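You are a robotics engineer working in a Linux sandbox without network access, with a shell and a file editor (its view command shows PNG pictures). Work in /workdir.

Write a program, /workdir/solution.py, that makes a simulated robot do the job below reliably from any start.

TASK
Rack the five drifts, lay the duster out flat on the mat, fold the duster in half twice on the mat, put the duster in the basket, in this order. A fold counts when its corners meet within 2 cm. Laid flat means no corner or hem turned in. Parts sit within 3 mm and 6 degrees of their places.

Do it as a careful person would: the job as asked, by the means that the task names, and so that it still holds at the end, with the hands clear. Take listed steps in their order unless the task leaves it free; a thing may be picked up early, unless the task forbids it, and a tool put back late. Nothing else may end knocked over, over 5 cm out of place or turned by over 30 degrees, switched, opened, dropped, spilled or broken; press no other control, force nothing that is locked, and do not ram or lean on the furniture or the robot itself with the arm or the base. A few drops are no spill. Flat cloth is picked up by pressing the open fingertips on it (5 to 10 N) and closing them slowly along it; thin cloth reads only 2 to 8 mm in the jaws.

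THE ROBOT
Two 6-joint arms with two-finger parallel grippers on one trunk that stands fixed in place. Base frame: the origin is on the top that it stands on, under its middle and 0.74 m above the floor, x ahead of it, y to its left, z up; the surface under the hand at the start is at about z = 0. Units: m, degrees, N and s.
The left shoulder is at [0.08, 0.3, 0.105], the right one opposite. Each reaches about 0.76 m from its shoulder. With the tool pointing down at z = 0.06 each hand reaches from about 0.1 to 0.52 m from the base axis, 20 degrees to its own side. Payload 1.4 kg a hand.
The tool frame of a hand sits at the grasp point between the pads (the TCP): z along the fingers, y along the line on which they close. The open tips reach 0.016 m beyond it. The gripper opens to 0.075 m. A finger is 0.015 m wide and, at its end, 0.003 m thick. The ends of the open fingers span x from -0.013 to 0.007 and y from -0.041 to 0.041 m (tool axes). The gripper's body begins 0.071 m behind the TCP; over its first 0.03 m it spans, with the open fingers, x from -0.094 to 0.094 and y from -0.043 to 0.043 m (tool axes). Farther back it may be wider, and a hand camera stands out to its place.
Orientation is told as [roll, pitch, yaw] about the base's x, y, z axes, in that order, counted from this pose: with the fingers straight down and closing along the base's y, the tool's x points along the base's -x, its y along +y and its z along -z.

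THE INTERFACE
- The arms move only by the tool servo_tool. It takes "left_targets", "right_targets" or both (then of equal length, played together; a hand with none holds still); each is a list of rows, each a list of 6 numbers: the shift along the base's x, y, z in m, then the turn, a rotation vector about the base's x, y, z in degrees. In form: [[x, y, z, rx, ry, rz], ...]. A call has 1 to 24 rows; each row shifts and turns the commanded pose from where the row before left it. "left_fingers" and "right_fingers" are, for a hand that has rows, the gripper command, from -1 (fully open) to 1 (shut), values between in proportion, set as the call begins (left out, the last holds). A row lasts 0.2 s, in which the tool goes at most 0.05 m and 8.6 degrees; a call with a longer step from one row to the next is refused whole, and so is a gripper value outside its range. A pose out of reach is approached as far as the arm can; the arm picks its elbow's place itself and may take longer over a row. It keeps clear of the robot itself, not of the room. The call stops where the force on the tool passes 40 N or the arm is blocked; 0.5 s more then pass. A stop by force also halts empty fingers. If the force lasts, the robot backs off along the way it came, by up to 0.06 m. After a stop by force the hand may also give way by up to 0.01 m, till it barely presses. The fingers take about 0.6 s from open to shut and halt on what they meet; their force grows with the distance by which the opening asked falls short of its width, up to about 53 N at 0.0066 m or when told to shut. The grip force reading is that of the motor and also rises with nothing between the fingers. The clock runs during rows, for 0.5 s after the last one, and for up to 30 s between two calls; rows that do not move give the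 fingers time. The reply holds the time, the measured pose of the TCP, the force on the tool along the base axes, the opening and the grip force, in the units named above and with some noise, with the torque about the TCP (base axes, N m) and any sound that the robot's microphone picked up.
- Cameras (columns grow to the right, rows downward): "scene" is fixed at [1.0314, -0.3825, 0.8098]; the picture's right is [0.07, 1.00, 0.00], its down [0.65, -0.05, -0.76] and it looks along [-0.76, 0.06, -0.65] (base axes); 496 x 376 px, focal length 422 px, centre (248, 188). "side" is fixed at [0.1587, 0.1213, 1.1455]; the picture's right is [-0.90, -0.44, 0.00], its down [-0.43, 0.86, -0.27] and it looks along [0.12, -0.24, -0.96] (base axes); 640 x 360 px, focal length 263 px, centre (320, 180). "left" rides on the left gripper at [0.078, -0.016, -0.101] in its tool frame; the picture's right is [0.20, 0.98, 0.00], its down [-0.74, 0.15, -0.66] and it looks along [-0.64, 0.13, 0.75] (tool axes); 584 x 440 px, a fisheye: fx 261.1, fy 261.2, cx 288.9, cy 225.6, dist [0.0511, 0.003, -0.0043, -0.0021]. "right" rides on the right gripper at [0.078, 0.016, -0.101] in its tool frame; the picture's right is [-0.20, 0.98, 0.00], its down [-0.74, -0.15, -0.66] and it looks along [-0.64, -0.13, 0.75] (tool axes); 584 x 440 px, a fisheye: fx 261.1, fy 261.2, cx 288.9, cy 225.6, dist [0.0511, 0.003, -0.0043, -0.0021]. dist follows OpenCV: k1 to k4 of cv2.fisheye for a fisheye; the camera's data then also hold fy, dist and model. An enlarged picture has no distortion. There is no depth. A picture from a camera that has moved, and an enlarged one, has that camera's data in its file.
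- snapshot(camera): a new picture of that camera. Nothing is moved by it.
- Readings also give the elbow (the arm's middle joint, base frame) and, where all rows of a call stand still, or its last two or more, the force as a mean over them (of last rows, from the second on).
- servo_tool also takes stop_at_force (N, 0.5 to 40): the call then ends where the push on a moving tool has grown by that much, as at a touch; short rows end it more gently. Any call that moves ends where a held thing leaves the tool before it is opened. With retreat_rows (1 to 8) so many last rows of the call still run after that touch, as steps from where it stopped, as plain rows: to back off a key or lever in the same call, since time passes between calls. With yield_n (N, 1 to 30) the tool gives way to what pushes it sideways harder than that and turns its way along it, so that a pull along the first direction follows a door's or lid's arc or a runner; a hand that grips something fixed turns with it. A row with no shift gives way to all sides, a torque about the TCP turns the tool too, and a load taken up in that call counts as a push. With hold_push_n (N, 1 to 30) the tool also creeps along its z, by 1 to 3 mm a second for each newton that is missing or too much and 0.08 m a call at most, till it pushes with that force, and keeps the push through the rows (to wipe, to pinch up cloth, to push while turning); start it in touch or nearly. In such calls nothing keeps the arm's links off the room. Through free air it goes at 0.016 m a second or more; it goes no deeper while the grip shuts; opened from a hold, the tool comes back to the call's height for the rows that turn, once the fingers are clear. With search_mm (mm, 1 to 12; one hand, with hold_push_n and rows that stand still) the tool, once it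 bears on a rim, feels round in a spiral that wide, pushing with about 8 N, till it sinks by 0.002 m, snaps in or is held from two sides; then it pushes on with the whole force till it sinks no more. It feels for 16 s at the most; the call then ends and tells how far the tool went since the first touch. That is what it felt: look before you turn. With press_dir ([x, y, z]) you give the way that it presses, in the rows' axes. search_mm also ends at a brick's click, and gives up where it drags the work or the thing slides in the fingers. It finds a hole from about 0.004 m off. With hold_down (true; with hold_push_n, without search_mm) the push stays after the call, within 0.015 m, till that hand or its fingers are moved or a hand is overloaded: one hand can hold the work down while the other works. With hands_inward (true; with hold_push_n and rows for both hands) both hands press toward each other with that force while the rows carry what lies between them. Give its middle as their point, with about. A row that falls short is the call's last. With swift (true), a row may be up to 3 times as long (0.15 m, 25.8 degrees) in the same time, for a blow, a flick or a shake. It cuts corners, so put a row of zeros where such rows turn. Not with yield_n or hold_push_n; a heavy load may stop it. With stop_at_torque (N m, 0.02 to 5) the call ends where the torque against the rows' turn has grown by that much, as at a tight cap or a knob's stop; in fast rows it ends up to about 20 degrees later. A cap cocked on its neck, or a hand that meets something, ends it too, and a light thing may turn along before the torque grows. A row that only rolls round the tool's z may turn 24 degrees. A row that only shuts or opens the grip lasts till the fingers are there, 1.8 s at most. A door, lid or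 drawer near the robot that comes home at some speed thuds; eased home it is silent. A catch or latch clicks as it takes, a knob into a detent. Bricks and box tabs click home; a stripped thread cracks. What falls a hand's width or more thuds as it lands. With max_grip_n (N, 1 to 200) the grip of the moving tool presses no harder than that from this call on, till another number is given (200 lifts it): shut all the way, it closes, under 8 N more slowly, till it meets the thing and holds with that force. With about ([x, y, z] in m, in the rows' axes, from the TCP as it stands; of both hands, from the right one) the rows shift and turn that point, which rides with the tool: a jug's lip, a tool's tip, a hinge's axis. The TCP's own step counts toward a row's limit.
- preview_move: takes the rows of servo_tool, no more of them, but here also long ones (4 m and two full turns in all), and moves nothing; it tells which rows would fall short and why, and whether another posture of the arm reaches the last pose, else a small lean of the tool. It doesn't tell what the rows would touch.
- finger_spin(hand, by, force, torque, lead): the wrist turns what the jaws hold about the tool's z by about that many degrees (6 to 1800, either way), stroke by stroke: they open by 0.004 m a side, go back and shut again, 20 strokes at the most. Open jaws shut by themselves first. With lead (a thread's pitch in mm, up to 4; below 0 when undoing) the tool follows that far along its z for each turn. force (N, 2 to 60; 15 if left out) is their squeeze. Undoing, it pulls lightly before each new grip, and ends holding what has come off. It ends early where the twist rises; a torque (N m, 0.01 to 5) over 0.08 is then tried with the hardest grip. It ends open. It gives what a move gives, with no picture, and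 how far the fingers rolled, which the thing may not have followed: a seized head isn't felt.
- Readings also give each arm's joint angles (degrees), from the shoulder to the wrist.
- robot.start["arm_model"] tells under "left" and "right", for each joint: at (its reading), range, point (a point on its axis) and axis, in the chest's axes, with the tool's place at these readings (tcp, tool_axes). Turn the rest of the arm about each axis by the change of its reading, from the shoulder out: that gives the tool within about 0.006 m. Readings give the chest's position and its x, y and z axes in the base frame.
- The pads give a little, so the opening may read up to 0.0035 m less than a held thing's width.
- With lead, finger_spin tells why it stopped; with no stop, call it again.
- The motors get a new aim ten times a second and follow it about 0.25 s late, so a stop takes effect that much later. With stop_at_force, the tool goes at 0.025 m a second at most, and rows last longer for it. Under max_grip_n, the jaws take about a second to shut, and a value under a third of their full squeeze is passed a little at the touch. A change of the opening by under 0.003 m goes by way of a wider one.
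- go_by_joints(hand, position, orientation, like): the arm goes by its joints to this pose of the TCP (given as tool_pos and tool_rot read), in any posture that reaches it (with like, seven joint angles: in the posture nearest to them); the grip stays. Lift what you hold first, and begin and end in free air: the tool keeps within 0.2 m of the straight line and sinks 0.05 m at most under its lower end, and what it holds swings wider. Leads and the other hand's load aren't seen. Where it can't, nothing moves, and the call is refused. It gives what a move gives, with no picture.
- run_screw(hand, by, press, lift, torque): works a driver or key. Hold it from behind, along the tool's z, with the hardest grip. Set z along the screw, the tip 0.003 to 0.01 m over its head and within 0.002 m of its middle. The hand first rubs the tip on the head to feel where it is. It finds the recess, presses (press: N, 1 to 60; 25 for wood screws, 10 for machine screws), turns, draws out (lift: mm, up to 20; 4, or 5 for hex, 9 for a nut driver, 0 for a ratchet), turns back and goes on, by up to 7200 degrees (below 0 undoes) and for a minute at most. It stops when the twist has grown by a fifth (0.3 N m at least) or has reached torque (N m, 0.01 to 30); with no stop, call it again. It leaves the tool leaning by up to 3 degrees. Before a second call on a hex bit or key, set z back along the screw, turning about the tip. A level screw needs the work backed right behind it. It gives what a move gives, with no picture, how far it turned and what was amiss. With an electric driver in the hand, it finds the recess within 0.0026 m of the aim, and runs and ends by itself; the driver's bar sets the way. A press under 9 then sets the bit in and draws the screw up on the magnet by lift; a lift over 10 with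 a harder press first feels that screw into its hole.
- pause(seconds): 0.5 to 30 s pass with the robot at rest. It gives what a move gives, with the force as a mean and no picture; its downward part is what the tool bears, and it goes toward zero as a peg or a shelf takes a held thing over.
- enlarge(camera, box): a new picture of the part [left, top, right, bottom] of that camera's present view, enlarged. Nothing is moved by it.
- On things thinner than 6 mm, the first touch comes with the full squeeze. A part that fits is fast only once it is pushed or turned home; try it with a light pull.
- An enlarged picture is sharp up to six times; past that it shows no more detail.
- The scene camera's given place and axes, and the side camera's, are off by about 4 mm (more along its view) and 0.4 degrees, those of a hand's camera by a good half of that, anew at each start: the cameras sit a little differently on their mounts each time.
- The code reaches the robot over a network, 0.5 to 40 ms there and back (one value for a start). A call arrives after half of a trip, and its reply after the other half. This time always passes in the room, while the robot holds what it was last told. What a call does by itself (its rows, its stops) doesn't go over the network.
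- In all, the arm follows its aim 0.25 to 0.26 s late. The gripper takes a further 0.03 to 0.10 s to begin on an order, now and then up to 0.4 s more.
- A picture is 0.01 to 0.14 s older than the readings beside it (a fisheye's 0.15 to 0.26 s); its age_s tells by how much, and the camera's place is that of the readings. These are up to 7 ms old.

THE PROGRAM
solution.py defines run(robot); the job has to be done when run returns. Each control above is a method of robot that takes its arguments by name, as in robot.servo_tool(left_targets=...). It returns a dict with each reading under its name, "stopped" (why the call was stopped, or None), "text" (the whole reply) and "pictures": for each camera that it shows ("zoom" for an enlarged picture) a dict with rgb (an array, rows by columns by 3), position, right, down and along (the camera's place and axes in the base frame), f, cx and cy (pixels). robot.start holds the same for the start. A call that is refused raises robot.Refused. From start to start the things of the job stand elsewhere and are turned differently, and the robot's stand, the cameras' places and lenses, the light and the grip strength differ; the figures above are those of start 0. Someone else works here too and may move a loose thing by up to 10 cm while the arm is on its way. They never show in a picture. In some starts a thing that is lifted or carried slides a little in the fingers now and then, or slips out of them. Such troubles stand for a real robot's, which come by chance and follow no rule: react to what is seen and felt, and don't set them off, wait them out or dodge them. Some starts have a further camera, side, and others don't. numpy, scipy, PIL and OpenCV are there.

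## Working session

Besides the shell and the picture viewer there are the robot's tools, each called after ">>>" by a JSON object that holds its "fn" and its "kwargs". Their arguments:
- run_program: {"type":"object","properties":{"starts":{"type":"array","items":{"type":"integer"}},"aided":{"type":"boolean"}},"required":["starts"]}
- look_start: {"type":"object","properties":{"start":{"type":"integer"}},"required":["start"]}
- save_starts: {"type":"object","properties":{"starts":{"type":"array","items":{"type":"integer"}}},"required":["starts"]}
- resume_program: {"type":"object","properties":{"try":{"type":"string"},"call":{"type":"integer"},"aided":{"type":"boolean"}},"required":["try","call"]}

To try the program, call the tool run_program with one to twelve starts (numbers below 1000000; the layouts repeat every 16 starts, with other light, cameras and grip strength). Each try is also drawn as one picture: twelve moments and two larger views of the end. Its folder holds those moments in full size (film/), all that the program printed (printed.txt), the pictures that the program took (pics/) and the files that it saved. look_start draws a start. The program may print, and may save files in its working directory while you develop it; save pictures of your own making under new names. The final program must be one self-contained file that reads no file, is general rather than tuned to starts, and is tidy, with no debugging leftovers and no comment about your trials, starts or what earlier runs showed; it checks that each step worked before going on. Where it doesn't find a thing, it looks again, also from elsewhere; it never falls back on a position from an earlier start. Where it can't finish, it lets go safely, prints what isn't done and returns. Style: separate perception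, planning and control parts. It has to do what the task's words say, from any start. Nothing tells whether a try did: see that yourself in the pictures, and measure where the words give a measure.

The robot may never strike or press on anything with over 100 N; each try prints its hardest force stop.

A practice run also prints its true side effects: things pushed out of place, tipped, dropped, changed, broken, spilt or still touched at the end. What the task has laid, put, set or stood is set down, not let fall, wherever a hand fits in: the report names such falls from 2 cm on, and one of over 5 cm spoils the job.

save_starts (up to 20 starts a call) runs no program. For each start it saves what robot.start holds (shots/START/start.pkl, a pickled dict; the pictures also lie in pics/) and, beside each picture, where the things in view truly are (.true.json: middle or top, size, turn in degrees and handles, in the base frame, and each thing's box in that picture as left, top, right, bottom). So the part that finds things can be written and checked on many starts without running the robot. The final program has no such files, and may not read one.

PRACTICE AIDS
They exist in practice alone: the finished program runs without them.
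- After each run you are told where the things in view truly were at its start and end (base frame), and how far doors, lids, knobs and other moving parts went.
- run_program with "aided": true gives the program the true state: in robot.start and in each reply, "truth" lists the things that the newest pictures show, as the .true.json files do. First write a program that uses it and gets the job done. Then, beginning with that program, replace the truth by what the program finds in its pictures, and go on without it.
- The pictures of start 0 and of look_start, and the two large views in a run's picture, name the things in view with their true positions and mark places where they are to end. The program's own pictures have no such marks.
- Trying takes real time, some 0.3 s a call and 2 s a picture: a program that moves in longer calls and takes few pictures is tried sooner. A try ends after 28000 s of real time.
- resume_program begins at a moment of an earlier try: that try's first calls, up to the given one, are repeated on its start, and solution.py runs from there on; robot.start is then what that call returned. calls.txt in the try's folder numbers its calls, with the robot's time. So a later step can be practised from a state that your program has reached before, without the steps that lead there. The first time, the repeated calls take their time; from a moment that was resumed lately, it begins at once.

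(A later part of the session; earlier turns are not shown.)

```bash
cd /workdir; ./rl 4 380
```

```text
07:58:47
#12] half 2103 A [394,-110,4] B-A [4,-9,4] D-C [3,9,-13] D-A [2,-315,0] z [4,8,17,4] max 324
#18]   press {'right': ([248.0, -149.7, 6.3], 9.7, -4.4)}
#19]   press {'right': ([249.8, -151.0, 5.8], 10.7, -2.9)}
#24] pin -0.6 w 20.1 2103 A [394,-110,4] B-A [1,-8,4] D-C [4,8,-14] D-A [2,-314,0] z [4,8,18,4] max 322
#25]   press {'right': ([262.5, -151.3, 4.5], 9.7, -4.4)}
#29] pin 5.3 w 2.1 2103 A [398,-108,4] B-A [2,-8,4] D-C [6,6,-15] D-A [-10,-314,0] z [4,8,19,4] max 321
#33] turn 2103 A [447,-419,28] B-A [-10,-7,0] D-C [6,7,-15] D-A [-60,-2,-24] z [28,28,19,4] max 67
#37] turn 2103 A [423,-424,4] B-A [-12,-7,0] D-C [6,7,-15] D-A [-36,3,0] z [4,4,19,4] max 45
#41] turn 2103 A [404,-433,14] B-A [-15,-7,-10] D-C [5,6,0] D-A [-17,10,-10] z [14,4,4,4] max 24
#44] released 2103 A [404,-433,14] B-A [-15,-7,-10] D-C [5,6,0] D-A [-17,10,-10] z [14,4,4,4] max 24
#48] end 2103 A [404,-433,14] B-A [-15,-7,-10] D-C [5,6,0] D-A [-17,10,-10] z [14,4,4,4] max 24
#48] SAY real 78 cpu 4
```

View /workdir/my/m.png

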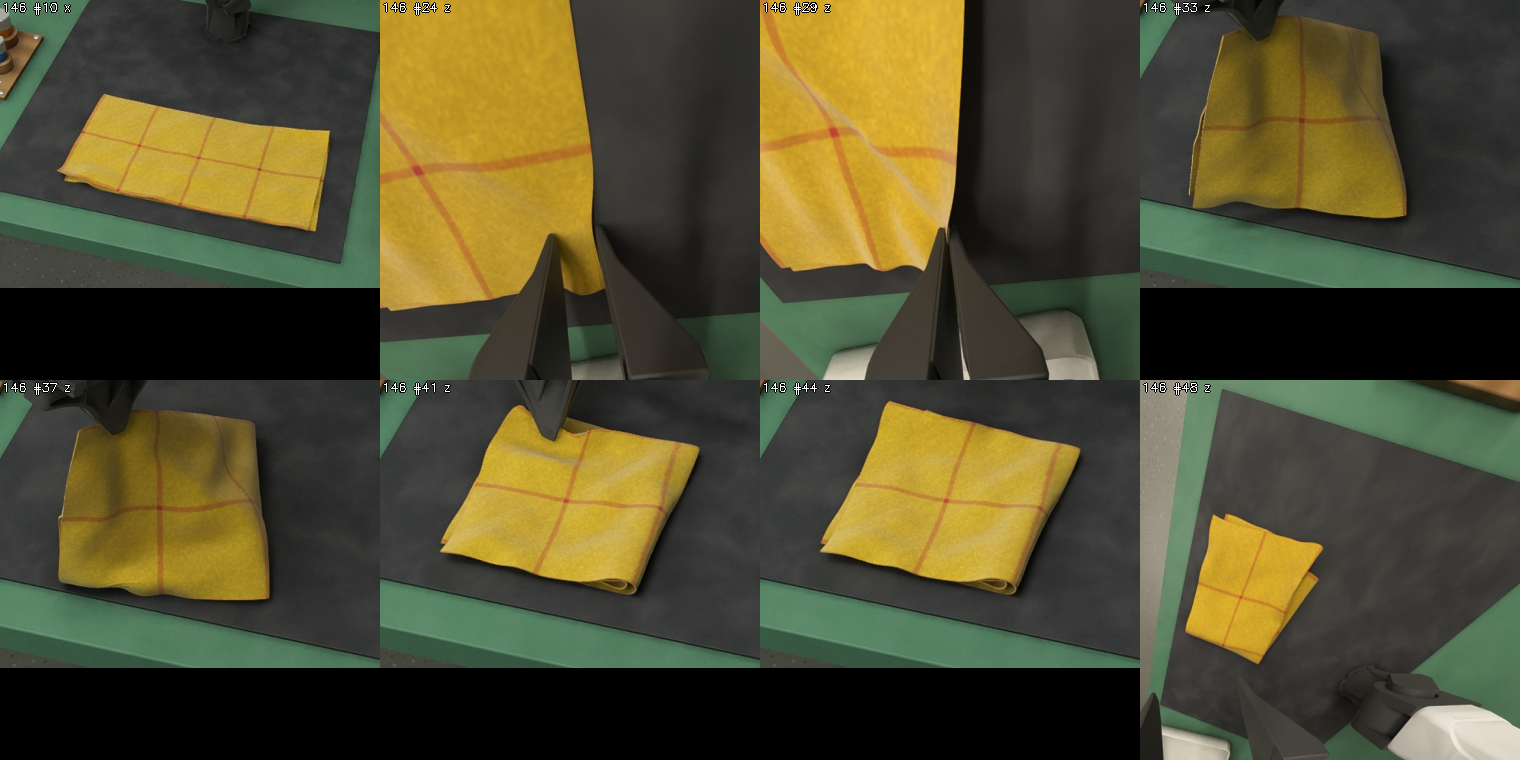

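```bash
cd /workdir && wc -l src/*.py && cat src/82_duster.py && cat src/90_run.py
```

```text
   240 src/10_geometry.py
   154 src/20_views.py
   240 src/30_mat.py
   206 src/40_drifts.py
   226 src/45_duster.py
   136 src/60_paths.py
   105 src/62_drift_plans.py
   303 src/64_cloth_plans.py
   195 src/70_control.py
   162 src/80_racking.py
   301 src/82_duster.py
    21 src/90_run.py
  2289 total


# ======================================================================================
# The job: the duster
# ======================================================================================

PINCH_PUSH = {"hold_push_n": 8, "press_dir": [0, 0, -1]}
PAT_PUSH = {"hold_push_n": 6, "press_dir": [0, 0, -1]}
STROKE_STOOP = {RIGHT: 1.0, LEFT: 2.4}
WRIST_WINDUP = 0.017
FOUR_LAYERS = 0.0025
CARRY = 0.14
TUCK_HEIGHT = 0.017
MOST_ATTEMPTS, MOST_MOVES = 10, 60


class Dusting:
    """Lays the duster flat on the mat, folds it twice and puts it in the basket."""

    def __init__(self, rig, mat, rack):
        self.rig, self.mat, self.rack = rig, mat, rack
        self.random = np.random.default_rng(0)
        self.views, self.basket = [], None
        self.holding, self.history = set(), ["start"]

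    def run(self):
        for _ in range(MOST_ATTEMPTS):
            try:
                self.fold_again(self.fold(self.flatten()))
                self.stow(self.take_up())
                return
            except Mishap as mishap:
                self.recover_from(mishap)
        raise GiveUp("the duster would not stay folded")

    def recover_from(self, mishap):
        print(f"The duster: {mishap}.")
        self.free_hands()

    # ---------------------------------------------------------------- looking

    def glance(self, level=CLOTH_LEVEL, reach=0.25):
        """The duster's outline as the cameras show it from where they are, or None."""
        middle = at_height(self.mat.frame.centre + [0.04, reach - 0.25], 0.0)
        self.views = [self.rig.look_closer(camera, middle, reach) for camera in self.rig.fixed]
        self.views += [self.rig.look(hand) for hand in HANDS if self.rig.pose(hand).at(TIP)[2] > 0.06]
        return find_duster(self.views, self.mat, self.rack, level)

    def outline(self, level=CLOTH_LEVEL):
        return need(self.glance(level), "it was lost from sight")

    def survey(self, level=CLOTH_LEVEL):
        """Finds the basket and the duster's outline, with both hands out of the way."""
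        rig = self.rig
        for left, right, reach in ((lookout(LEFT, self.mat), lookout(RIGHT, self.mat), 0.25),
                                   (overlooking(LEFT, 20), overlooking(RIGHT, 35), 0.42),
                                   (lookout(LEFT, self.mat), overlooking(RIGHT, -30), 0.42)):
            rig.withdraw({LEFT: left, RIGHT: right})
            outline = self.glance(level, reach)
            self.basket = find_basket(self.views + list(map(rig.look, rig.fixed)), self.mat)
            if self.basket and outline and outline.tips and (reach > 0.25 or self.mat.beyond(outline.middle) < 0):
                return outline
        raise GiveUp("the duster was not found" if self.basket else "the basket was not found")

    def inspect(self, hand, place):
        """The outline of the folded duster at this place, as the hand's camera shows it from above."""
        self.rig.withdraw({hand: inspecting(hand, place, self.rig.pose(OTHER[hand]))})
        view = self.rig.look_closer(hand, at_height(place, 0.0), 0.14)
        return need(find_duster([view], self.mat, self.rack, FOLDED_LEVEL), "it was lost from sight")

    def check_unmoved(self, outline):
        view = self.rig.look_closer(next(iter(self.rig.fixed)), at_height(outline.middle, 0.0), 0.28)
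        need(not has_moved(self.views[0], view, self.mat), "it is not where it was")

    # ---------------------------------------------------------------- handling

    def holds(self, hand):
        return 0.0004 < self.rig.opening(hand) < 0.02

    def hover_over(self, poses, opening):
        need(self.rig.travel({hand: within_reach(hand, pose.moved(0.045 * UP)) for hand, pose in poses.items()}, opening), "the way was blocked")
        for hand in poses:
            self.rig.look(hand)

    def touch_down(self, poses, opening=None):
        self.rig.line(shifted(poses, 0.015 * UP), opening=opening)
        self.rig.settle(shifted(poses, 0.013 * UP), within=0.003, tries=2)
        need(self.rig.line(shifted(poses, -0.004 * UP), speed=CREEP, free=False), "the hand did not get down to it")

    def shut_on_cloth(self, hands):
        """Presses the open fingertips down and shuts them along the cloth."""
        self.rig.hold(hands, rows=5, **PINCH_PUSH)
        self.rig.hold(hands, rows=6, opening=0.0, **PINCH_PUSH)
        self.holding.update(hands)
        self.lift(hands, 0.025, opening=0.0)

    def lift(self, hands, height, opening=None):
        goals = {hand: self.rig.pose(hand).moved(height * UP) for hand in hands}
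        self.rig.line(goals, opening=opening)
        self.rig.settle(goals, within=0.012, tries=2)

    def centre_on_line(self, poses):
        """Sets the open fingertips down anew until a line of the check runs midway between them."""
        rig = self.rig
        for _ in range(4):
            offsets = {hand: line_offset(rig.look_closer(hand, rig.pose(hand).at(TIP), 0.05), rig.pose(hand), rig.opening(hand))
                       for hand in poses}
            poses = {hand: pose.moved(offsets[hand] * pose.axes[:, 1]) for hand, pose in poses.items() if abs(offsets[hand]) > 0.002}
            if not poses:
                return
            self.touch_down(poses)

    def pinch(self, grips, outline, on_line=False):
        """Takes hold of the cloth; a hand that misses tries once more, a little farther in."""
        self.hover_over({hand: grip.pose for hand, grip in grips.items()}, JAW_SPAN)
        self.check_unmoved(outline)
        for deeper in (0.0, 0.007):
            poses = {hand: grip.pose.moved(at_height(deeper * grip.tip.inward, 0.0)) for hand, grip in grips.items()}
            self.touch_down(poses, {hand: grips[hand].opening + deeper for hand in poses})
            if on_line:
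                self.centre_on_line(poses)
            self.shut_on_cloth(poses)
            grips = {hand: grip for hand, grip in grips.items() if not self.holds(hand)}
            if not grips:
                return
        raise Mishap("the fingers missed it")

    def carry(self, *stretches):
        for stations in stretches:
            need(self.rig.line(*stations, speed=CARRY, opening=0.0), "the move was cut short")
            need(all(map(self.holds, self.holding)), "it slipped out of the fingers")

    def release(self, hands, opening=0.05):
        """Opens the fingers just above the cloth and draws them back."""
        rig = self.rig
        poses = {hand: rig.pose(hand) for hand in hands}
        rig.hold(poses, rows=2, opening={hand: min(opening, 0.016 / (abs(pose.axes[2, 1]) + 1e-3)) for hand, pose in poses.items()})
        back = {hand: pose.moved(0.01 * UP - 0.025 * pose.axes[:, 2]) for hand, pose in poses.items()}
        rig.line(back, shifted(back, 0.03 * UP), speed=2 * CREEP)
        self.holding -= set(poses)

    def free_hands(self):
        """Lowers whatever the hands still hold onto the mat and opens them."""
        rig = self.rig
        self.holding = set(filter(self.holds, self.holding))
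        tips = {hand: rig.pose(hand).at(TIP) for hand in self.holding}
        if not tips:
            return
        middle = np.mean(list(tips.values()), axis=0)
        if middle[2] > 0.07 or middle[0] > self.mat.table_rim - 0.05:
            for hand in set(HANDS) - self.holding:
                rig.travel({hand: lookout(hand, self.mat)}, opening=JAW_SPAN)
            above = shifted({hand: rig.pose(hand) for hand in tips}, max(0.12 - middle[2], 0.0) * UP)
            rig.line(above, shifted(above, at_height(flat_place(self.mat) + [-0.01, 0.05] - middle[:2], 0.15 * (middle[2] < 0.12))))
        for z, speed in ((0.05, SLOW), (0.025, CREEP)):
            rig.line({hand: set_lower(hand, rig.pose(hand), z) for hand in tips}, speed=speed)
        self.release(tips)

    def touch(self, spots):
        poses = pressing({hand: at_height(spot, CLOTH_LEVEL) for hand, spot in spots.items()}, self.rig.poses())
        self.hover_over(poses, 0.01)
        self.touch_down(poses)

    def pat(self, hand, spot):
        """Flattens what a pinch has raised."""
        self.touch({hand: spot})
        self.rig.hold([hand], rows=6, **PAT_PUSH)
        self.lift([hand], 0.05)

    def bear_down(self, paths):
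        """Leads the hands along their paths, a little below the height at which their fingertips have come to rest."""
        levels = {hand: self.rig.pose(hand).at(TIP)[2] for hand in paths}
        paths = {hand: [stooping(hand, pose.moved((levels[hand] - pose.at(TIP)[2]) * UP), STROKE_STOOP[hand]) for pose in path]
                 for hand, path in paths.items()}
        need(self.rig.move(paths, 2 * CREEP, free=False, onward=True), "the stroke was cut short")
        return {hand: path[-1] for hand, path in paths.items()}

    def stroke(self, starts, ends):
        """Presses shut fingertips on the cloth and draws it along the mat, each hand from its start to its end.

        The soft wrists lag behind; they catch up as the fingers are slowly taken off.
        """
        rig = self.rig
        self.touch(starts)
        goals = pressing({hand: rig.pose(hand).at(TIP) + at_height(ends[hand] - starts[hand], 0.0) for hand in starts}, rig.poses())
        paths = steered({hand: [rig.pose(hand)] * 2 + straight(hand, rig.pose(hand), goal, count=9) for hand, goal in goals.items()}, rig.poses())
        for first, last in ((0, 1), (1, 4), (4, 7), (7, 10)):
            told = self.bear_down({hand: path[first:last + 1] for hand, path in paths.items()})
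        rig.move({hand: [pose, stooping(hand, pose.moved(0.005 * UP), -2 * STROKE_STOOP[hand])] for hand, pose in told.items()},
                 CREEP / 5, free=False, onward=True)
        self.lift(starts, 0.05)

    def scoop(self, outline):
        """Takes all the layers at the near creases: one finger stays put and pins them, the other turns them up against it."""
        rig, pose = self.rig, scooping(outline)
        inward = -unit(pose.axes[:2, 1])
        self.hover_over({RIGHT: pose}, JAW_SPAN)
        self.check_unmoved(outline)
        self.touch_down({RIGHT: pose}, SCOOP_OPENING)
        pin = pose.at(TIP)[:2] @ inward + SCOOP_OPENING / 2 + 0.003
        rig.hold([RIGHT], rows=5, **PINCH_PUSH)
        rig.hold([RIGHT], rows=2, shift=WRIST_WINDUP * inward, **PINCH_PUSH)
        for opening in np.linspace(SCOOP_OPENING, 0.029, 5)[1:]:
            lag = pin - opening / 2 - rig.pose(RIGHT).at(TIP)[:2] @ inward
            rig.hold([RIGHT], opening=opening, shift=np.clip(lag, 0.003, 0.012) * inward, **PINCH_PUSH)
        self.shut_on_cloth([RIGHT])
        need(self.holds(RIGHT) and rig.opening(RIGHT) > FOUR_LAYERS, "the fingers missed some of its layers")

    # ---------------------------------------------------------------- the steps

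    def let_hang(self):
        """Lets the held hem fall open over the table's rim, provided that enough lies on the table to bear it."""
        self.release([RIGHT])
        self.rig.travel({RIGHT: lookout(RIGHT, self.mat)}, opening=JAW_SPAN)
        outline = self.glance()
        need(outline and outline.area * np.mean(outline.cells[:, 0] < self.mat.table_rim - 0.12) > 0.11, "too little of it lies on the table")
        self.release([LEFT])

    def flatten(self):
        """Moves the duster until it lies flat on the mat. Returns its outline."""
        history, passed_over = self.history, np.full(2, np.inf)
        for _ in range(MOST_MOVES):
            outline = self.survey()
            try:
                if needs_drawing_back(outline, history, self.mat):
                    history.append("back")
                    self.stroke(*drawing_back(outline, self.mat))
                    continue
                if is_spread(outline) and self.mat.beyond(outline.rim).max() <= MOST_OVERHANG:
                    return outline
                tip = tip_to_unfold(outline, history, self.mat) or tip_to_draw(outline, passed_over, self.mat, self.basket, self.random)
                move = next_laying(outline, history, self.mat) or drawing_out(tip, self.mat)
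                history.append(move.kind)
                passed_over = move.grips[min(move.grips)].spot
                self.pinch(move.grips, outline)
                self.carry(*move.stretches)
                passed_over = self.rig.pose(min(move.grips)).at(TIP)[:2]
                if passed_over[0] > self.mat.table_rim:
                    self.let_hang()
                else:
                    self.release(move.grips)
            except Mishap as mishap:
                self.recover_from(mishap)
        raise GiveUp("the duster would not lie flat")

    def fold(self, flat):
        """Folds the flat duster in half; the right hand keeps its hold on the crease. Returns the left open corner."""
        move = need(first_fold(flat, self.mat), "its middle was not found")
        self.history.append(move.kind)
        self.pinch(move.grips, flat, on_line=True)
        self.carry(*move.stretches)
        self.release([LEFT])
        self.rig.withdraw({LEFT: lookout(LEFT, self.mat)})
        outline = self.outline()
        ends = open_corners(outline)
        need(ends and all(length(shift + [0.0, 0.003]) < 0.012 for _, shift in ends), "the first fold is not true")
        need(outline.height_at(45) < TUCK_HEIGHT, "a corner is tucked in")
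        upper, shift = ends[1]
        return Frame(upper.point + shift / 2, bearing(-upper.inward) - 45)

    def fold_again(self, corner):
        """Turns the right half over onto the left one, and lays it down once more if their corners do not meet."""
        self.history.append("second fold")
        correction = np.zeros(2)
        for rise in (TURNING_OVER, TURNING_BACK):
            for stations in second_fold(rise, corner, correction):
                self.carry(stations)
                self.rig.look(RIGHT)
                self.rig.settle(stations[-1], within=0.004, tries=1)
            miss = overshoot(self.outline(FOLDED_LEVEL), corner)
            if length(miss) < 0.012:
                break
            correction -= np.clip(0.7 * miss, -0.015, 0.015)
        self.release([RIGHT], 0.02)
        self.pat(RIGHT, corner.centre - 0.018)

    def take_up(self):
        """Makes sure that the duster is folded true and takes hold of it. Returns its open corner."""
        for _ in range(3):
            outline = self.survey(FOLDED_LEVEL)
            need(is_quartered(outline, 45), "the second fold is not true")
            try:
                self.scoop(outline)
                return outline.outermost(45)
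            except Mishap as mishap:
                self.recover_from(mishap)
        raise Mishap("it could not be picked up folded")

    def stow(self, corner):
        """Tows the folded duster, whose open corner is given, into the basket and makes sure that it is still folded."""
        rig = self.rig
        rig.withdraw({LEFT: overlooking(LEFT, 45)})
        basket = need(find_basket(list(map(rig.look, (*rig.fixed, LEFT))), self.mat), "the basket was lost from sight")
        stations, corner = stowing(rig.pose(RIGHT), corner, basket)
        self.carry(stations)
        self.release([RIGHT], 0.025)
        rig.withdraw({RIGHT: lookout(RIGHT, self.mat)})
        views = (rig.look_closer(camera, at_height(basket.frame.centre, 0.0), 0.17) for camera in (*rig.fixed, RIGHT))
        outlines = filter(None, (find_duster([view], self.mat, self.rack, FOLDED_LEVEL) for view in views))
        need(any(is_quartered(outline, bearing(corner - outline.middle)) and basket.beyond(outline.rim).max() < 0.005 for outline in outlines),
             "it does not lie folded in the basket")


# ======================================================================================
# The job as a whole
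# ======================================================================================


def run(robot):
    rig, steps, undone = Rig(robot), [], ["racking the drifts", "folding the duster and putting it in the basket"]
    try:
        rack = search_for(rig, Rack, FOOT[RIGHT] + [0.18, -0.3], 0.24, (-88, -40, -65))
        steps.append(Racking(rig, rack))
        steps[-1].run()
        undone.pop(0)
        steps.append(Dusting(rig, search_for(rig, Mat, FOOT[RIGHT] + [0.16, 0.05], 0.35, (-47, 0, 30)), rack))
        steps[-1].run()
        print("Done: the drifts are racked and the folded duster lies in the basket.")
    except (GiveUp, Mishap, robot.Refused) as trouble:
        print(f"Not done: {' and '.join(undone)} ({trouble}).")
        for step in steps[-1:]:
            step.free_hands()
```

```bash
cd /workdir && cat src/64_cloth_plans.py
```

```text
# ======================================================================================
# Planning: how to hold and lay the duster
# ======================================================================================

LOOKOUT = {RIGHT: [-47, -40, 112, 79, 74, 105], LEFT: [43, 0, 70, 65, 57, 58]}
STROKE_YAW = {RIGHT: 30.0, LEFT: -10.0}
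RELEASE_HEIGHT = 0.012
STROKE_MARGIN, STROKE_SPREAD, STROKE_LAG = 0.038, 0.004, {RIGHT: 0.025, LEFT: 0.036}
FOOT_SPARE = 0.138
OVERHANG, MOST_OVERHANG = 0.025, 0.035
# For the point midway between the hands: x and y from the flat duster's place, z, and the fingers' forward lean.
COURSES = {
    "diagonal": [(-0.115, -0.01, 0.28, 0), (-0.1, -0.01, 0.22, 0), (-0.02, -0.01, 0.15, 0), (0.095, -0.01, 0.05, 0), (0.13, -0.01, RELEASE_HEIGHT, 0)],
    "edge": [(-0.07, -0.005, 0.335, 0), (-0.052, -0.005, 0.28, 0), (0.055, 0.0, 0.21, 0), (0.185, 0.015, 0.07, 0), (0.222, 0.02, 0.03, 0)],
    "hem": [(-0.07, -0.005, 0.295, 0), (-0.052, -0.005, 0.265, 0), (0.05, 0.0, 0.195, 0), (0.18, 0.015, 0.07, 0), (0.214, 0.02, 0.03, 0)],
    "fold": [(0.18, 0.0, 0.19, 0), (0.177, 0.0, 0.155, 0), (0.12, 0.0, 0.122, 10), (0.07, 0.0, 0.085, 20), (0.005, 0.0, 0.04, 30),
             (-0.022, 0.0, RELEASE_HEIGHT, 30)],
}
FOLD_LEAD, FOLD_DEPTH, FOLD_OPENING = {RIGHT: -0.0035, LEFT: -0.001}, {RIGHT: 0.004, LEFT: 0.014}, 0.046
# For the right fingertips in the second fold: x and y from the left open corner, z, their yaw, their lean and its bearing.
TURNING_OVER = [(-0.11, -0.25, 0.09, -53, 0, 0), (-0.06, -0.215, 0.135, -25, 10, 0)]
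TURNING_BACK = [(-0.095, -0.06, 0.075, 65, 25, 60), (-0.05, -0.11, 0.13, 30, 15, 30)]
OVERHEAD = [(-0.025, -0.163, 0.153, 5, 15, 0), (-0.012, -0.11, 0.16, 22, 15, 20), (-0.015, -0.06, 0.155, 24, 15, 30)]
LANDING = [(-0.017, -0.046, 0.132, 24, 15, 30)]
LOWERING = [(-0.06, -0.042, 0.115, 48, 20, 50), (-0.1, -0.04, 0.078, 70, 25, 60), (-0.124, -0.031, 0.018, 90, 30, 30)]
SCOOP_OPENING, SCOOP_DEPTH = 0.068, 0.058


def lookout(hand, mat):
    """A pose from which the hand's camera overlooks the mat."""
    aside = mat.frame.centre[1] - FOOT[RIGHT][1] + 0.02 if hand == LEFT else 0.0
    return tool_pose(hand, LOOKOUT[hand]).moved(np.array([0.0, aside, 0.0]))


def inspecting(hand, place, other):
    """A pose from which the hand's camera looks down on this place, past the fingertips; `other` is the other hand's pose."""
    yaw, forward, aside = box_points(range(0, 360, 10), range(-12, 13, 4), range(-36, 37, 4)).T
    axes = leaning(aside, yaw + 90) @ leaning(forward, yaw) @ attitude(yaw)
    camera = at_height(place - column(0.34 * np.tan(np.radians(forward + 12))) * heading(yaw), 0.34)
    options = Pose.placing(camera_parts(hand)[0].mean(axis=0), camera, axes)
    return options.item(np.argmin(30 * (hardship(hand, options) + crowding({hand: options, OTHER[hand]: other})) + 5 * forward + np.abs(aside)))


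def flat_place(mat):
    """Where the duster is to lie flat: at the mat's far edge, ahead of the right arm's foot."""
    play = (mat.size - DUSTER_SIDE) / 2 + [0.0, 0.004]
    return np.clip(FOOT[RIGHT] + [1.0, 0.02], mat.frame.centre - play, mat.frame.centre + play)


class Grip(NamedTuple):
    """How a hand pinches the cloth at a tip of its outline."""
    tip: Tip
    pose: Pose
    opening: float
    cost: float

    @property
    def yaw(self):
        return bearing(self.pose.axes[:, 1]) - 90

    @property
    def spot(self):
        return self.pose.at(TIP)[:2]


def grip_at(hand, tip, other, aim):
    """The best pinch at a tip: where the arm can, and always at a straight side, the jaws close along the rim.

    `other` is the other hand's pose; `aim` is the yaw that suits the move to come.
    """
    off, lean, _ = box_points(range(0, 360, 10 if tip.cover < 0.5 else 180), range(-20, 41, 5), (0,)).T
    yaw, askew = bearing(tip.inward) + off, np.abs(wrap(off, 180)) / 90
    spots = tip.point + column(0.022 + 0.009 * askew) * tip.inward
    options = Pose.placing(TIP, at_height(spots, CLOTH_LEVEL + 0.0001 * np.abs(lean)), attitude(yaw, lean))
    cost = (30 * (hardship(hand, options) + hardship(hand, options.moved(0.03 * UP)) + crowding({hand: options, OTHER[hand]: other}))
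            + 70 * askew + 0.7 * np.abs(lean) + 0.1 * sideways(hand, options) + 0.3 * np.abs(wrap(yaw - aim)))
    best = cost.argmin()
    return Grip(tip, options.item(best), 0.055 + 0.017 * askew[best], cost[best])


def grips_at(tips, mat, aims):
    """The best pinches of both hands at once, each at its tip."""
    pairs = []
    for first, second in (HANDS, HANDS[::-1]):
        grip = grip_at(first, tips[first], lookout(second, mat).moved(UP), aims[first])
        pairs.append({first: grip, second: grip_at(second, tips[second], grip.pose, aims[second])})
    return min(pairs, key=cost_of)


def cost_of(grips):
    return sum(grip.cost for grip in grips.values())


def holding_at(hand, xy, z, yaw, lean=0.0, towards=0.0):
    return holding_pose(hand, at_height(xy, z), leaning(lean, towards) @ attitude(yaw))


def set_lower(hand, pose, z):
    """The pose that has the fingertips no higher than z, and the hand upright enough to keep off the table."""
    lean = np.degrees(np.arccos(np.clip(-pose.axes[2, 2], -1, 1)))
    return holding_pose(hand, np.minimum(pose.at(TIP), [np.inf, np.inf, z]), leaning(min(30 - lean, 0), bearing(pose.axes[:, 2])) @ pose.axes)


class Move(NamedTuple):
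    """A way to move the duster: pinches, then stretches of stations, each a pose for every hand that holds."""
    kind: str
    grips: dict
    stretches: list


def tip_to_unfold(outline, history, mat):
    """The upper layer's corner, if the duster has just been folded twice and lies on the mat or in the basket; or None."""
    crossing = history[-1] == "second fold" and outline.crossing_near(outline.middle, outline.yaw() - 90 * (mat.beyond(outline.middle) > 0))
    return crossing.corner.deeper(0.025) if crossing else None


def tip_to_draw(outline, passed_over, mat, basket, random):
    """The tip that is most likely a corner and can be pinched, unless it is near the point to be passed over."""
    def doubt(tip):
        hindered = (max(0.16 - length(tip.point - FOOT[RIGHT]), 0.0) + max(tip.point[0] - mat.table_rim + 0.03, 0.0)
                    + max(0.045 - abs(basket.beyond(tip.point + 0.022 * tip.inward)), 0.0))
        return (tip.cover - 0.5 * length(tip.point - outline.middle) + 0.02 * random.normal()
                + 0.3 * (length(tip.point - passed_over) < 0.08) + 10 * hindered)

    return min([*outline.tips, Tip(outline.middle, unit(FOOT[RIGHT] - outline.middle))], key=doubt)


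def drawing_out(tip, mat):
    """The move that hangs the duster from one tip and trails it across the mat, which draws out the opposite corner."""
    start, end = mat.frame.centre + [0.15, -0.33], mat.frame.centre + [0.01, 0.17]
    yaw = max(bearing(start - end), arm_bearing(RIGHT, end) - 100)
    grip = grip_at(RIGHT, tip, lookout(LEFT, mat), bearing(tip.inward))
    above = (grip.spot + mat.frame.centre + [0.15, -0.1]) / 2
    up = [(above, 0.25, (wrap(grip.yaw) + yaw) / 2), (start + [0.0, 0.1], 0.42, yaw), (start, 0.45, yaw)]
    down = [(start + share * (end - start), z, yaw) for share, z in ((0.08, 0.37), (0.45, 0.16), (0.85, 0.04), (1.0, RELEASE_HEIGHT))]
    return Move("tip", {RIGHT: grip}, [[{RIGHT: holding_at(RIGHT, *station)} for station in way] for way in (up, down)])


def swivel_for(left, right):
    """The turn that brings two points side by side before the robot."""
    return wrap(90 - bearing(left - right))


def laying(kind, grips, span, place):
    """The move that hangs the duster between both hands and trails it onto the mat along the course of its kind."""
    left, right = grips[LEFT].spot, grips[RIGHT].spot
    swivel, middle, apart = swivel_for(left, right), (left + right) / 2, length(left - right)

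    def station(centre, z, lean=0.0, share=1.0):
        half = heading(90 - (1 - share) * swivel) * min(span, apart + share * (span - apart)) / 2
        return {hand: holding_at(hand, centre - MIRROR[hand] * half, z, grip.yaw + share * swivel, lean) for hand, grip in grips.items()}

    top, *rest = np.array(COURSES[kind]) + np.append(place, [0, 0])
    up = [station(middle + share * (top[:2] - middle), rise * top[2], 0.0, share) for share, rise in ((0.2, 0.45), (0.6, 0.85), (1.0, 1.0))]
    return Move(kind, grips, [up, [station(point[:2], *point[2:]) for point in rest]])


def best_grips(pairs, mat):
    """The best pinches at one of these pairs of tips, each given as left, right and an extra cost; or None."""
    options = []
    for left, right, extra in pairs:
        swivel = swivel_for(left.point, right.point)
        if abs(swivel) < 70 and max(left.point[0], right.point[0]) < mat.table_rim - 0.01:
            grips = grips_at({LEFT: left, RIGHT: right}, mat, {LEFT: -60 - swivel, RIGHT: -30 - swivel})
            if cost_of(grips) < 250:
                options.append((cost_of(grips) + extra, grips))
    return min(options, key=lambda option: option[0], default=(0, None))[1]


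def span_of(grips):
    return length(grips[LEFT].spot - grips[RIGHT].spot)


def laying_by_diagonal(outline, mat):
    """The move that lays the duster as a triangle, held by two opposite corners, or None."""
    grips = best_grips([(left, right, 0) for left, right in itertools.permutations(outline.tips, 2)
                        if length(left.point - right.point) > 0.365 and max(left.cover, right.cover) < 0.36], mat)
    return grips and laying("diagonal", grips, min(span_of(grips) + 0.015, 0.385), flat_place(mat))


def laying_by_edge(outline, mat):
    """The move that opens a triangle, held by one of its ends and by the upper layer at its apex, or None."""
    apex, pairs = outline.tip_towards(180), []
    crossing = outline.corner_crossing(apex.point, bearing(-apex.inward))
    for end in outline.tips if crossing else []:
        bend, misfit = outline.bend_between(apex, end), length(apex.point - end.point) - DUSTER_SIDE
        if -0.07 < misfit < 0.025 and end.cover < 0.36 and bend < 0.03:
            held_hem, side_hem = sorted(-crossing.ways, key=lambda way: way @ (apex.point - end.point))
            pair = Tip(crossing.corner.point + 0.045 * side_hem, held_hem).deeper(0.005), end
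            pairs.append((*sorted(pair, key=lambda tip: -tip.point[1]), 4000 * bend + 2000 * abs(misfit)))
    grips = best_grips(pairs, mat)
    return grips and laying("edge", grips, min(span_of(grips) + 0.01, 0.265), flat_place(mat))


def laying_by_hem(outline, mat):
    """The move that lays an open duster anew, held at both sides just behind its far hem, or None."""
    left, right = outline.tip_towards(45).point, outline.tip_towards(-45).point
    along = unit(left - right)

    def side_tip(corner, inward):
        behind = corner + (0.04 + max(corner[0] - mat.table_rim + 0.04, 0.0)) * across(along)
        return Tip(outline.nearest_inside(behind, 0.02) - 0.02 * inward, inward)

    grips = best_grips([(side_tip(left, -along), side_tip(right, along), 0)], mat) if 0.22 < length(left - right) < 0.34 else None
    return grips and laying("hem", grips, min(span_of(grips) + 0.035, 0.272), flat_place(mat))


def since(history, *kinds):
    """The moves that came after the last one of these kinds."""
    return list(itertools.takewhile(lambda kind: kind not in kinds, reversed(history)))


def next_laying(outline, history, mat):
    """The move with both hands that opens the duster further after moves of these kinds, or None.

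    Laying it anew by its hem is worth while as long as it gets more open each time.
    """
    least_area = [0.6, 0.85, 0.93, 0.97, 0.97, np.inf][since(history, "tip", "diagonal", "fold").count("hem")]
    if history[-1] == "fold" or outline.area > least_area and np.mean(outline.rim[:, 0] > mat.table_rim - 0.005) < 0.15:
        return laying_by_hem(outline, mat)
    if history[-1] == "diagonal":
        return laying_by_edge(outline, mat)
    return laying_by_diagonal(outline, mat)


def needs_drawing_back(outline, history, mat):
    """Whether a duster that has just been laid open lies too far beyond the mat's edge."""
    strokes = since(history, "edge", "hem")
    allowed = MOST_OVERHANG if strokes and not is_spread(outline) else OVERHANG
    return strokes in ([], ["back"], ["back", "back"]) and outline.area > 0.4 and mat.beyond(outline.rim).max() > allowed


def pressing(spots, resting):
    """The poses in which these hands press their shut fingertips on the cloth, each at its spot."""
    paths = steered({hand: [holding_pose(hand, spot, attitude(STROKE_YAW[hand]))] for hand, spot in spots.items()}, resting)
    return {hand: path[0] for hand, path in paths.items()}


def drawing_back(outline, mat):
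    """Where the hands press on a duster that lies too far out, and where they draw it, which it follows with some lag.

    They keep away from a corner that is turned in and from the right arm's foot, and draw the hem taut between them.
    """
    frame = Frame(outline.middle, outline.yaw())
    low, high = np.percentile(frame.to_local(outline.rim), [5, 95], axis=0)
    frame.centre = frame.to_base([low[0] + DUSTER_SIDE / 2, (low[1] + high[1]) / 2])
    starts, ends = {}, {}
    for hand in HANDS:
        side = np.array([0.0, -MIRROR[hand]])
        missing = length(outline.rim - frame.to_base(DUSTER_SIDE / 2 * (side - [1.0, 0.0]))).min()
        starts[hand] = outline.nearest_inside(frame.to_base([STROKE_MARGIN - DUSTER_SIDE / 2, 0.0] + np.clip(0.155 - 1.5 * missing, 0.07, 0.135) * side), 0.02)
        ends[hand] = flat_place(mat) + frame.to_local(starts[hand]) + STROKE_SPREAD * side - [STROKE_LAG[hand], 0.0]
    ahead, aside = ends[RIGHT] - FOOT[RIGHT]
    short = max(np.sqrt(max(FOOT_SPARE ** 2 - aside ** 2, 0.0)) - ahead, 0.0)
    return starts, {hand: end + [short, 0.0] for hand, end in ends.items()}


def first_fold(outline, mat):
    """The move that lifts a flat duster by the middles of two sides and lays the hanging halves on each other, or None."""
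    frame, tips = Frame(outline.middle, outline.yaw()), {}
    for hand in HANDS:
        crossing = outline.crossing_near(frame.to_base([0.0, -MIRROR[hand] * CHECK]), frame.yaw)
        if crossing is None:
            return None
        start, outward = crossing.point + FOLD_LEAD[hand] * crossing.ways[0], -MIRROR[hand] * crossing.ways[1]
        tips[hand] = Tip(start + outline.extent(start, outward) * outward, -outward).deeper(FOLD_DEPTH[hand])
    grips = {hand: grip._replace(opening=FOLD_OPENING) for hand, grip in grips_at(tips, mat, {LEFT: -90, RIGHT: -90}).items()}
    return laying("fold", grips, span_of(grips) + 0.003, flat_place(mat))


def second_fold(rise, corner, correction):
    """Stretches that turn the right half over like a page, until it hangs above the left open corner, and lay it down from there.

    The corner is a frame along the duster's sides. The correction sets how far the half is drawn back, and how far to the side it lands.
    """
    return [[{RIGHT: holding_at(RIGHT, corner.to_base([x, y] + correction * [1.0, min(z / 0.13, 1.0)]), z, corner.yaw + yaw, lean, corner.yaw + towards)}
             for x, y, z, yaw, lean, towards in way] for way in (rise + OVERHEAD, LANDING, LOWERING)]


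def scooping(outline):
    """The pose in which one right fingertip stands on the mat before the near creases, and the other on the folded duster."""
    yaw = outline.yaw()
    within = Frame(outline.middle, yaw).to_base([0.0, 0.015])
    spot = within - (outline.extent(within, -heading(yaw)) - SCOOP_DEPTH + SCOOP_OPENING / 2) * heading(yaw)
    return within_reach(RIGHT, Pose.placing(TIP, at_height(spot, CLOTH_LEVEL), leaning(4.5, yaw) @ attitude(yaw + 90)))


def stowing(pose, corner, basket):
    """Stations that tow the folded duster, held at this pose, into the basket, and where its open corner then lies.

    The hand keeps low, where the layers stay together, and turns so that the open corner trails behind it.
    """
    start, entry = pose.at(TIP)[:2], Frame(basket.frame.centre, 75 + wrap(basket.frame.yaw + 15, 90))
    marks = [start, start + 0.1 * heading(125), entry.to_base([-0.09, -0.09]), entry.to_base([0.028, -0.008])]
    trailing, yaw = length(start - corner), bearing(pose.axes[:, 1]) - 90 - bearing(start - corner)
    stations = []
    for point in BPoly(np.array(marks)[:, None], [0, 1])(np.linspace(0, 1, 13)[1:]):
        corner = point + trailing * unit(corner - point)
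        z = min(np.interp(basket.beyond(point), [-0.01, 0.12], [0.1, 0.03]), 0.018 + 1.3 * length(point - marks[-1]))
        stations.append({RIGHT: holding_at(RIGHT, point, z, yaw + bearing(point - corner))})
    return stations, corner
```

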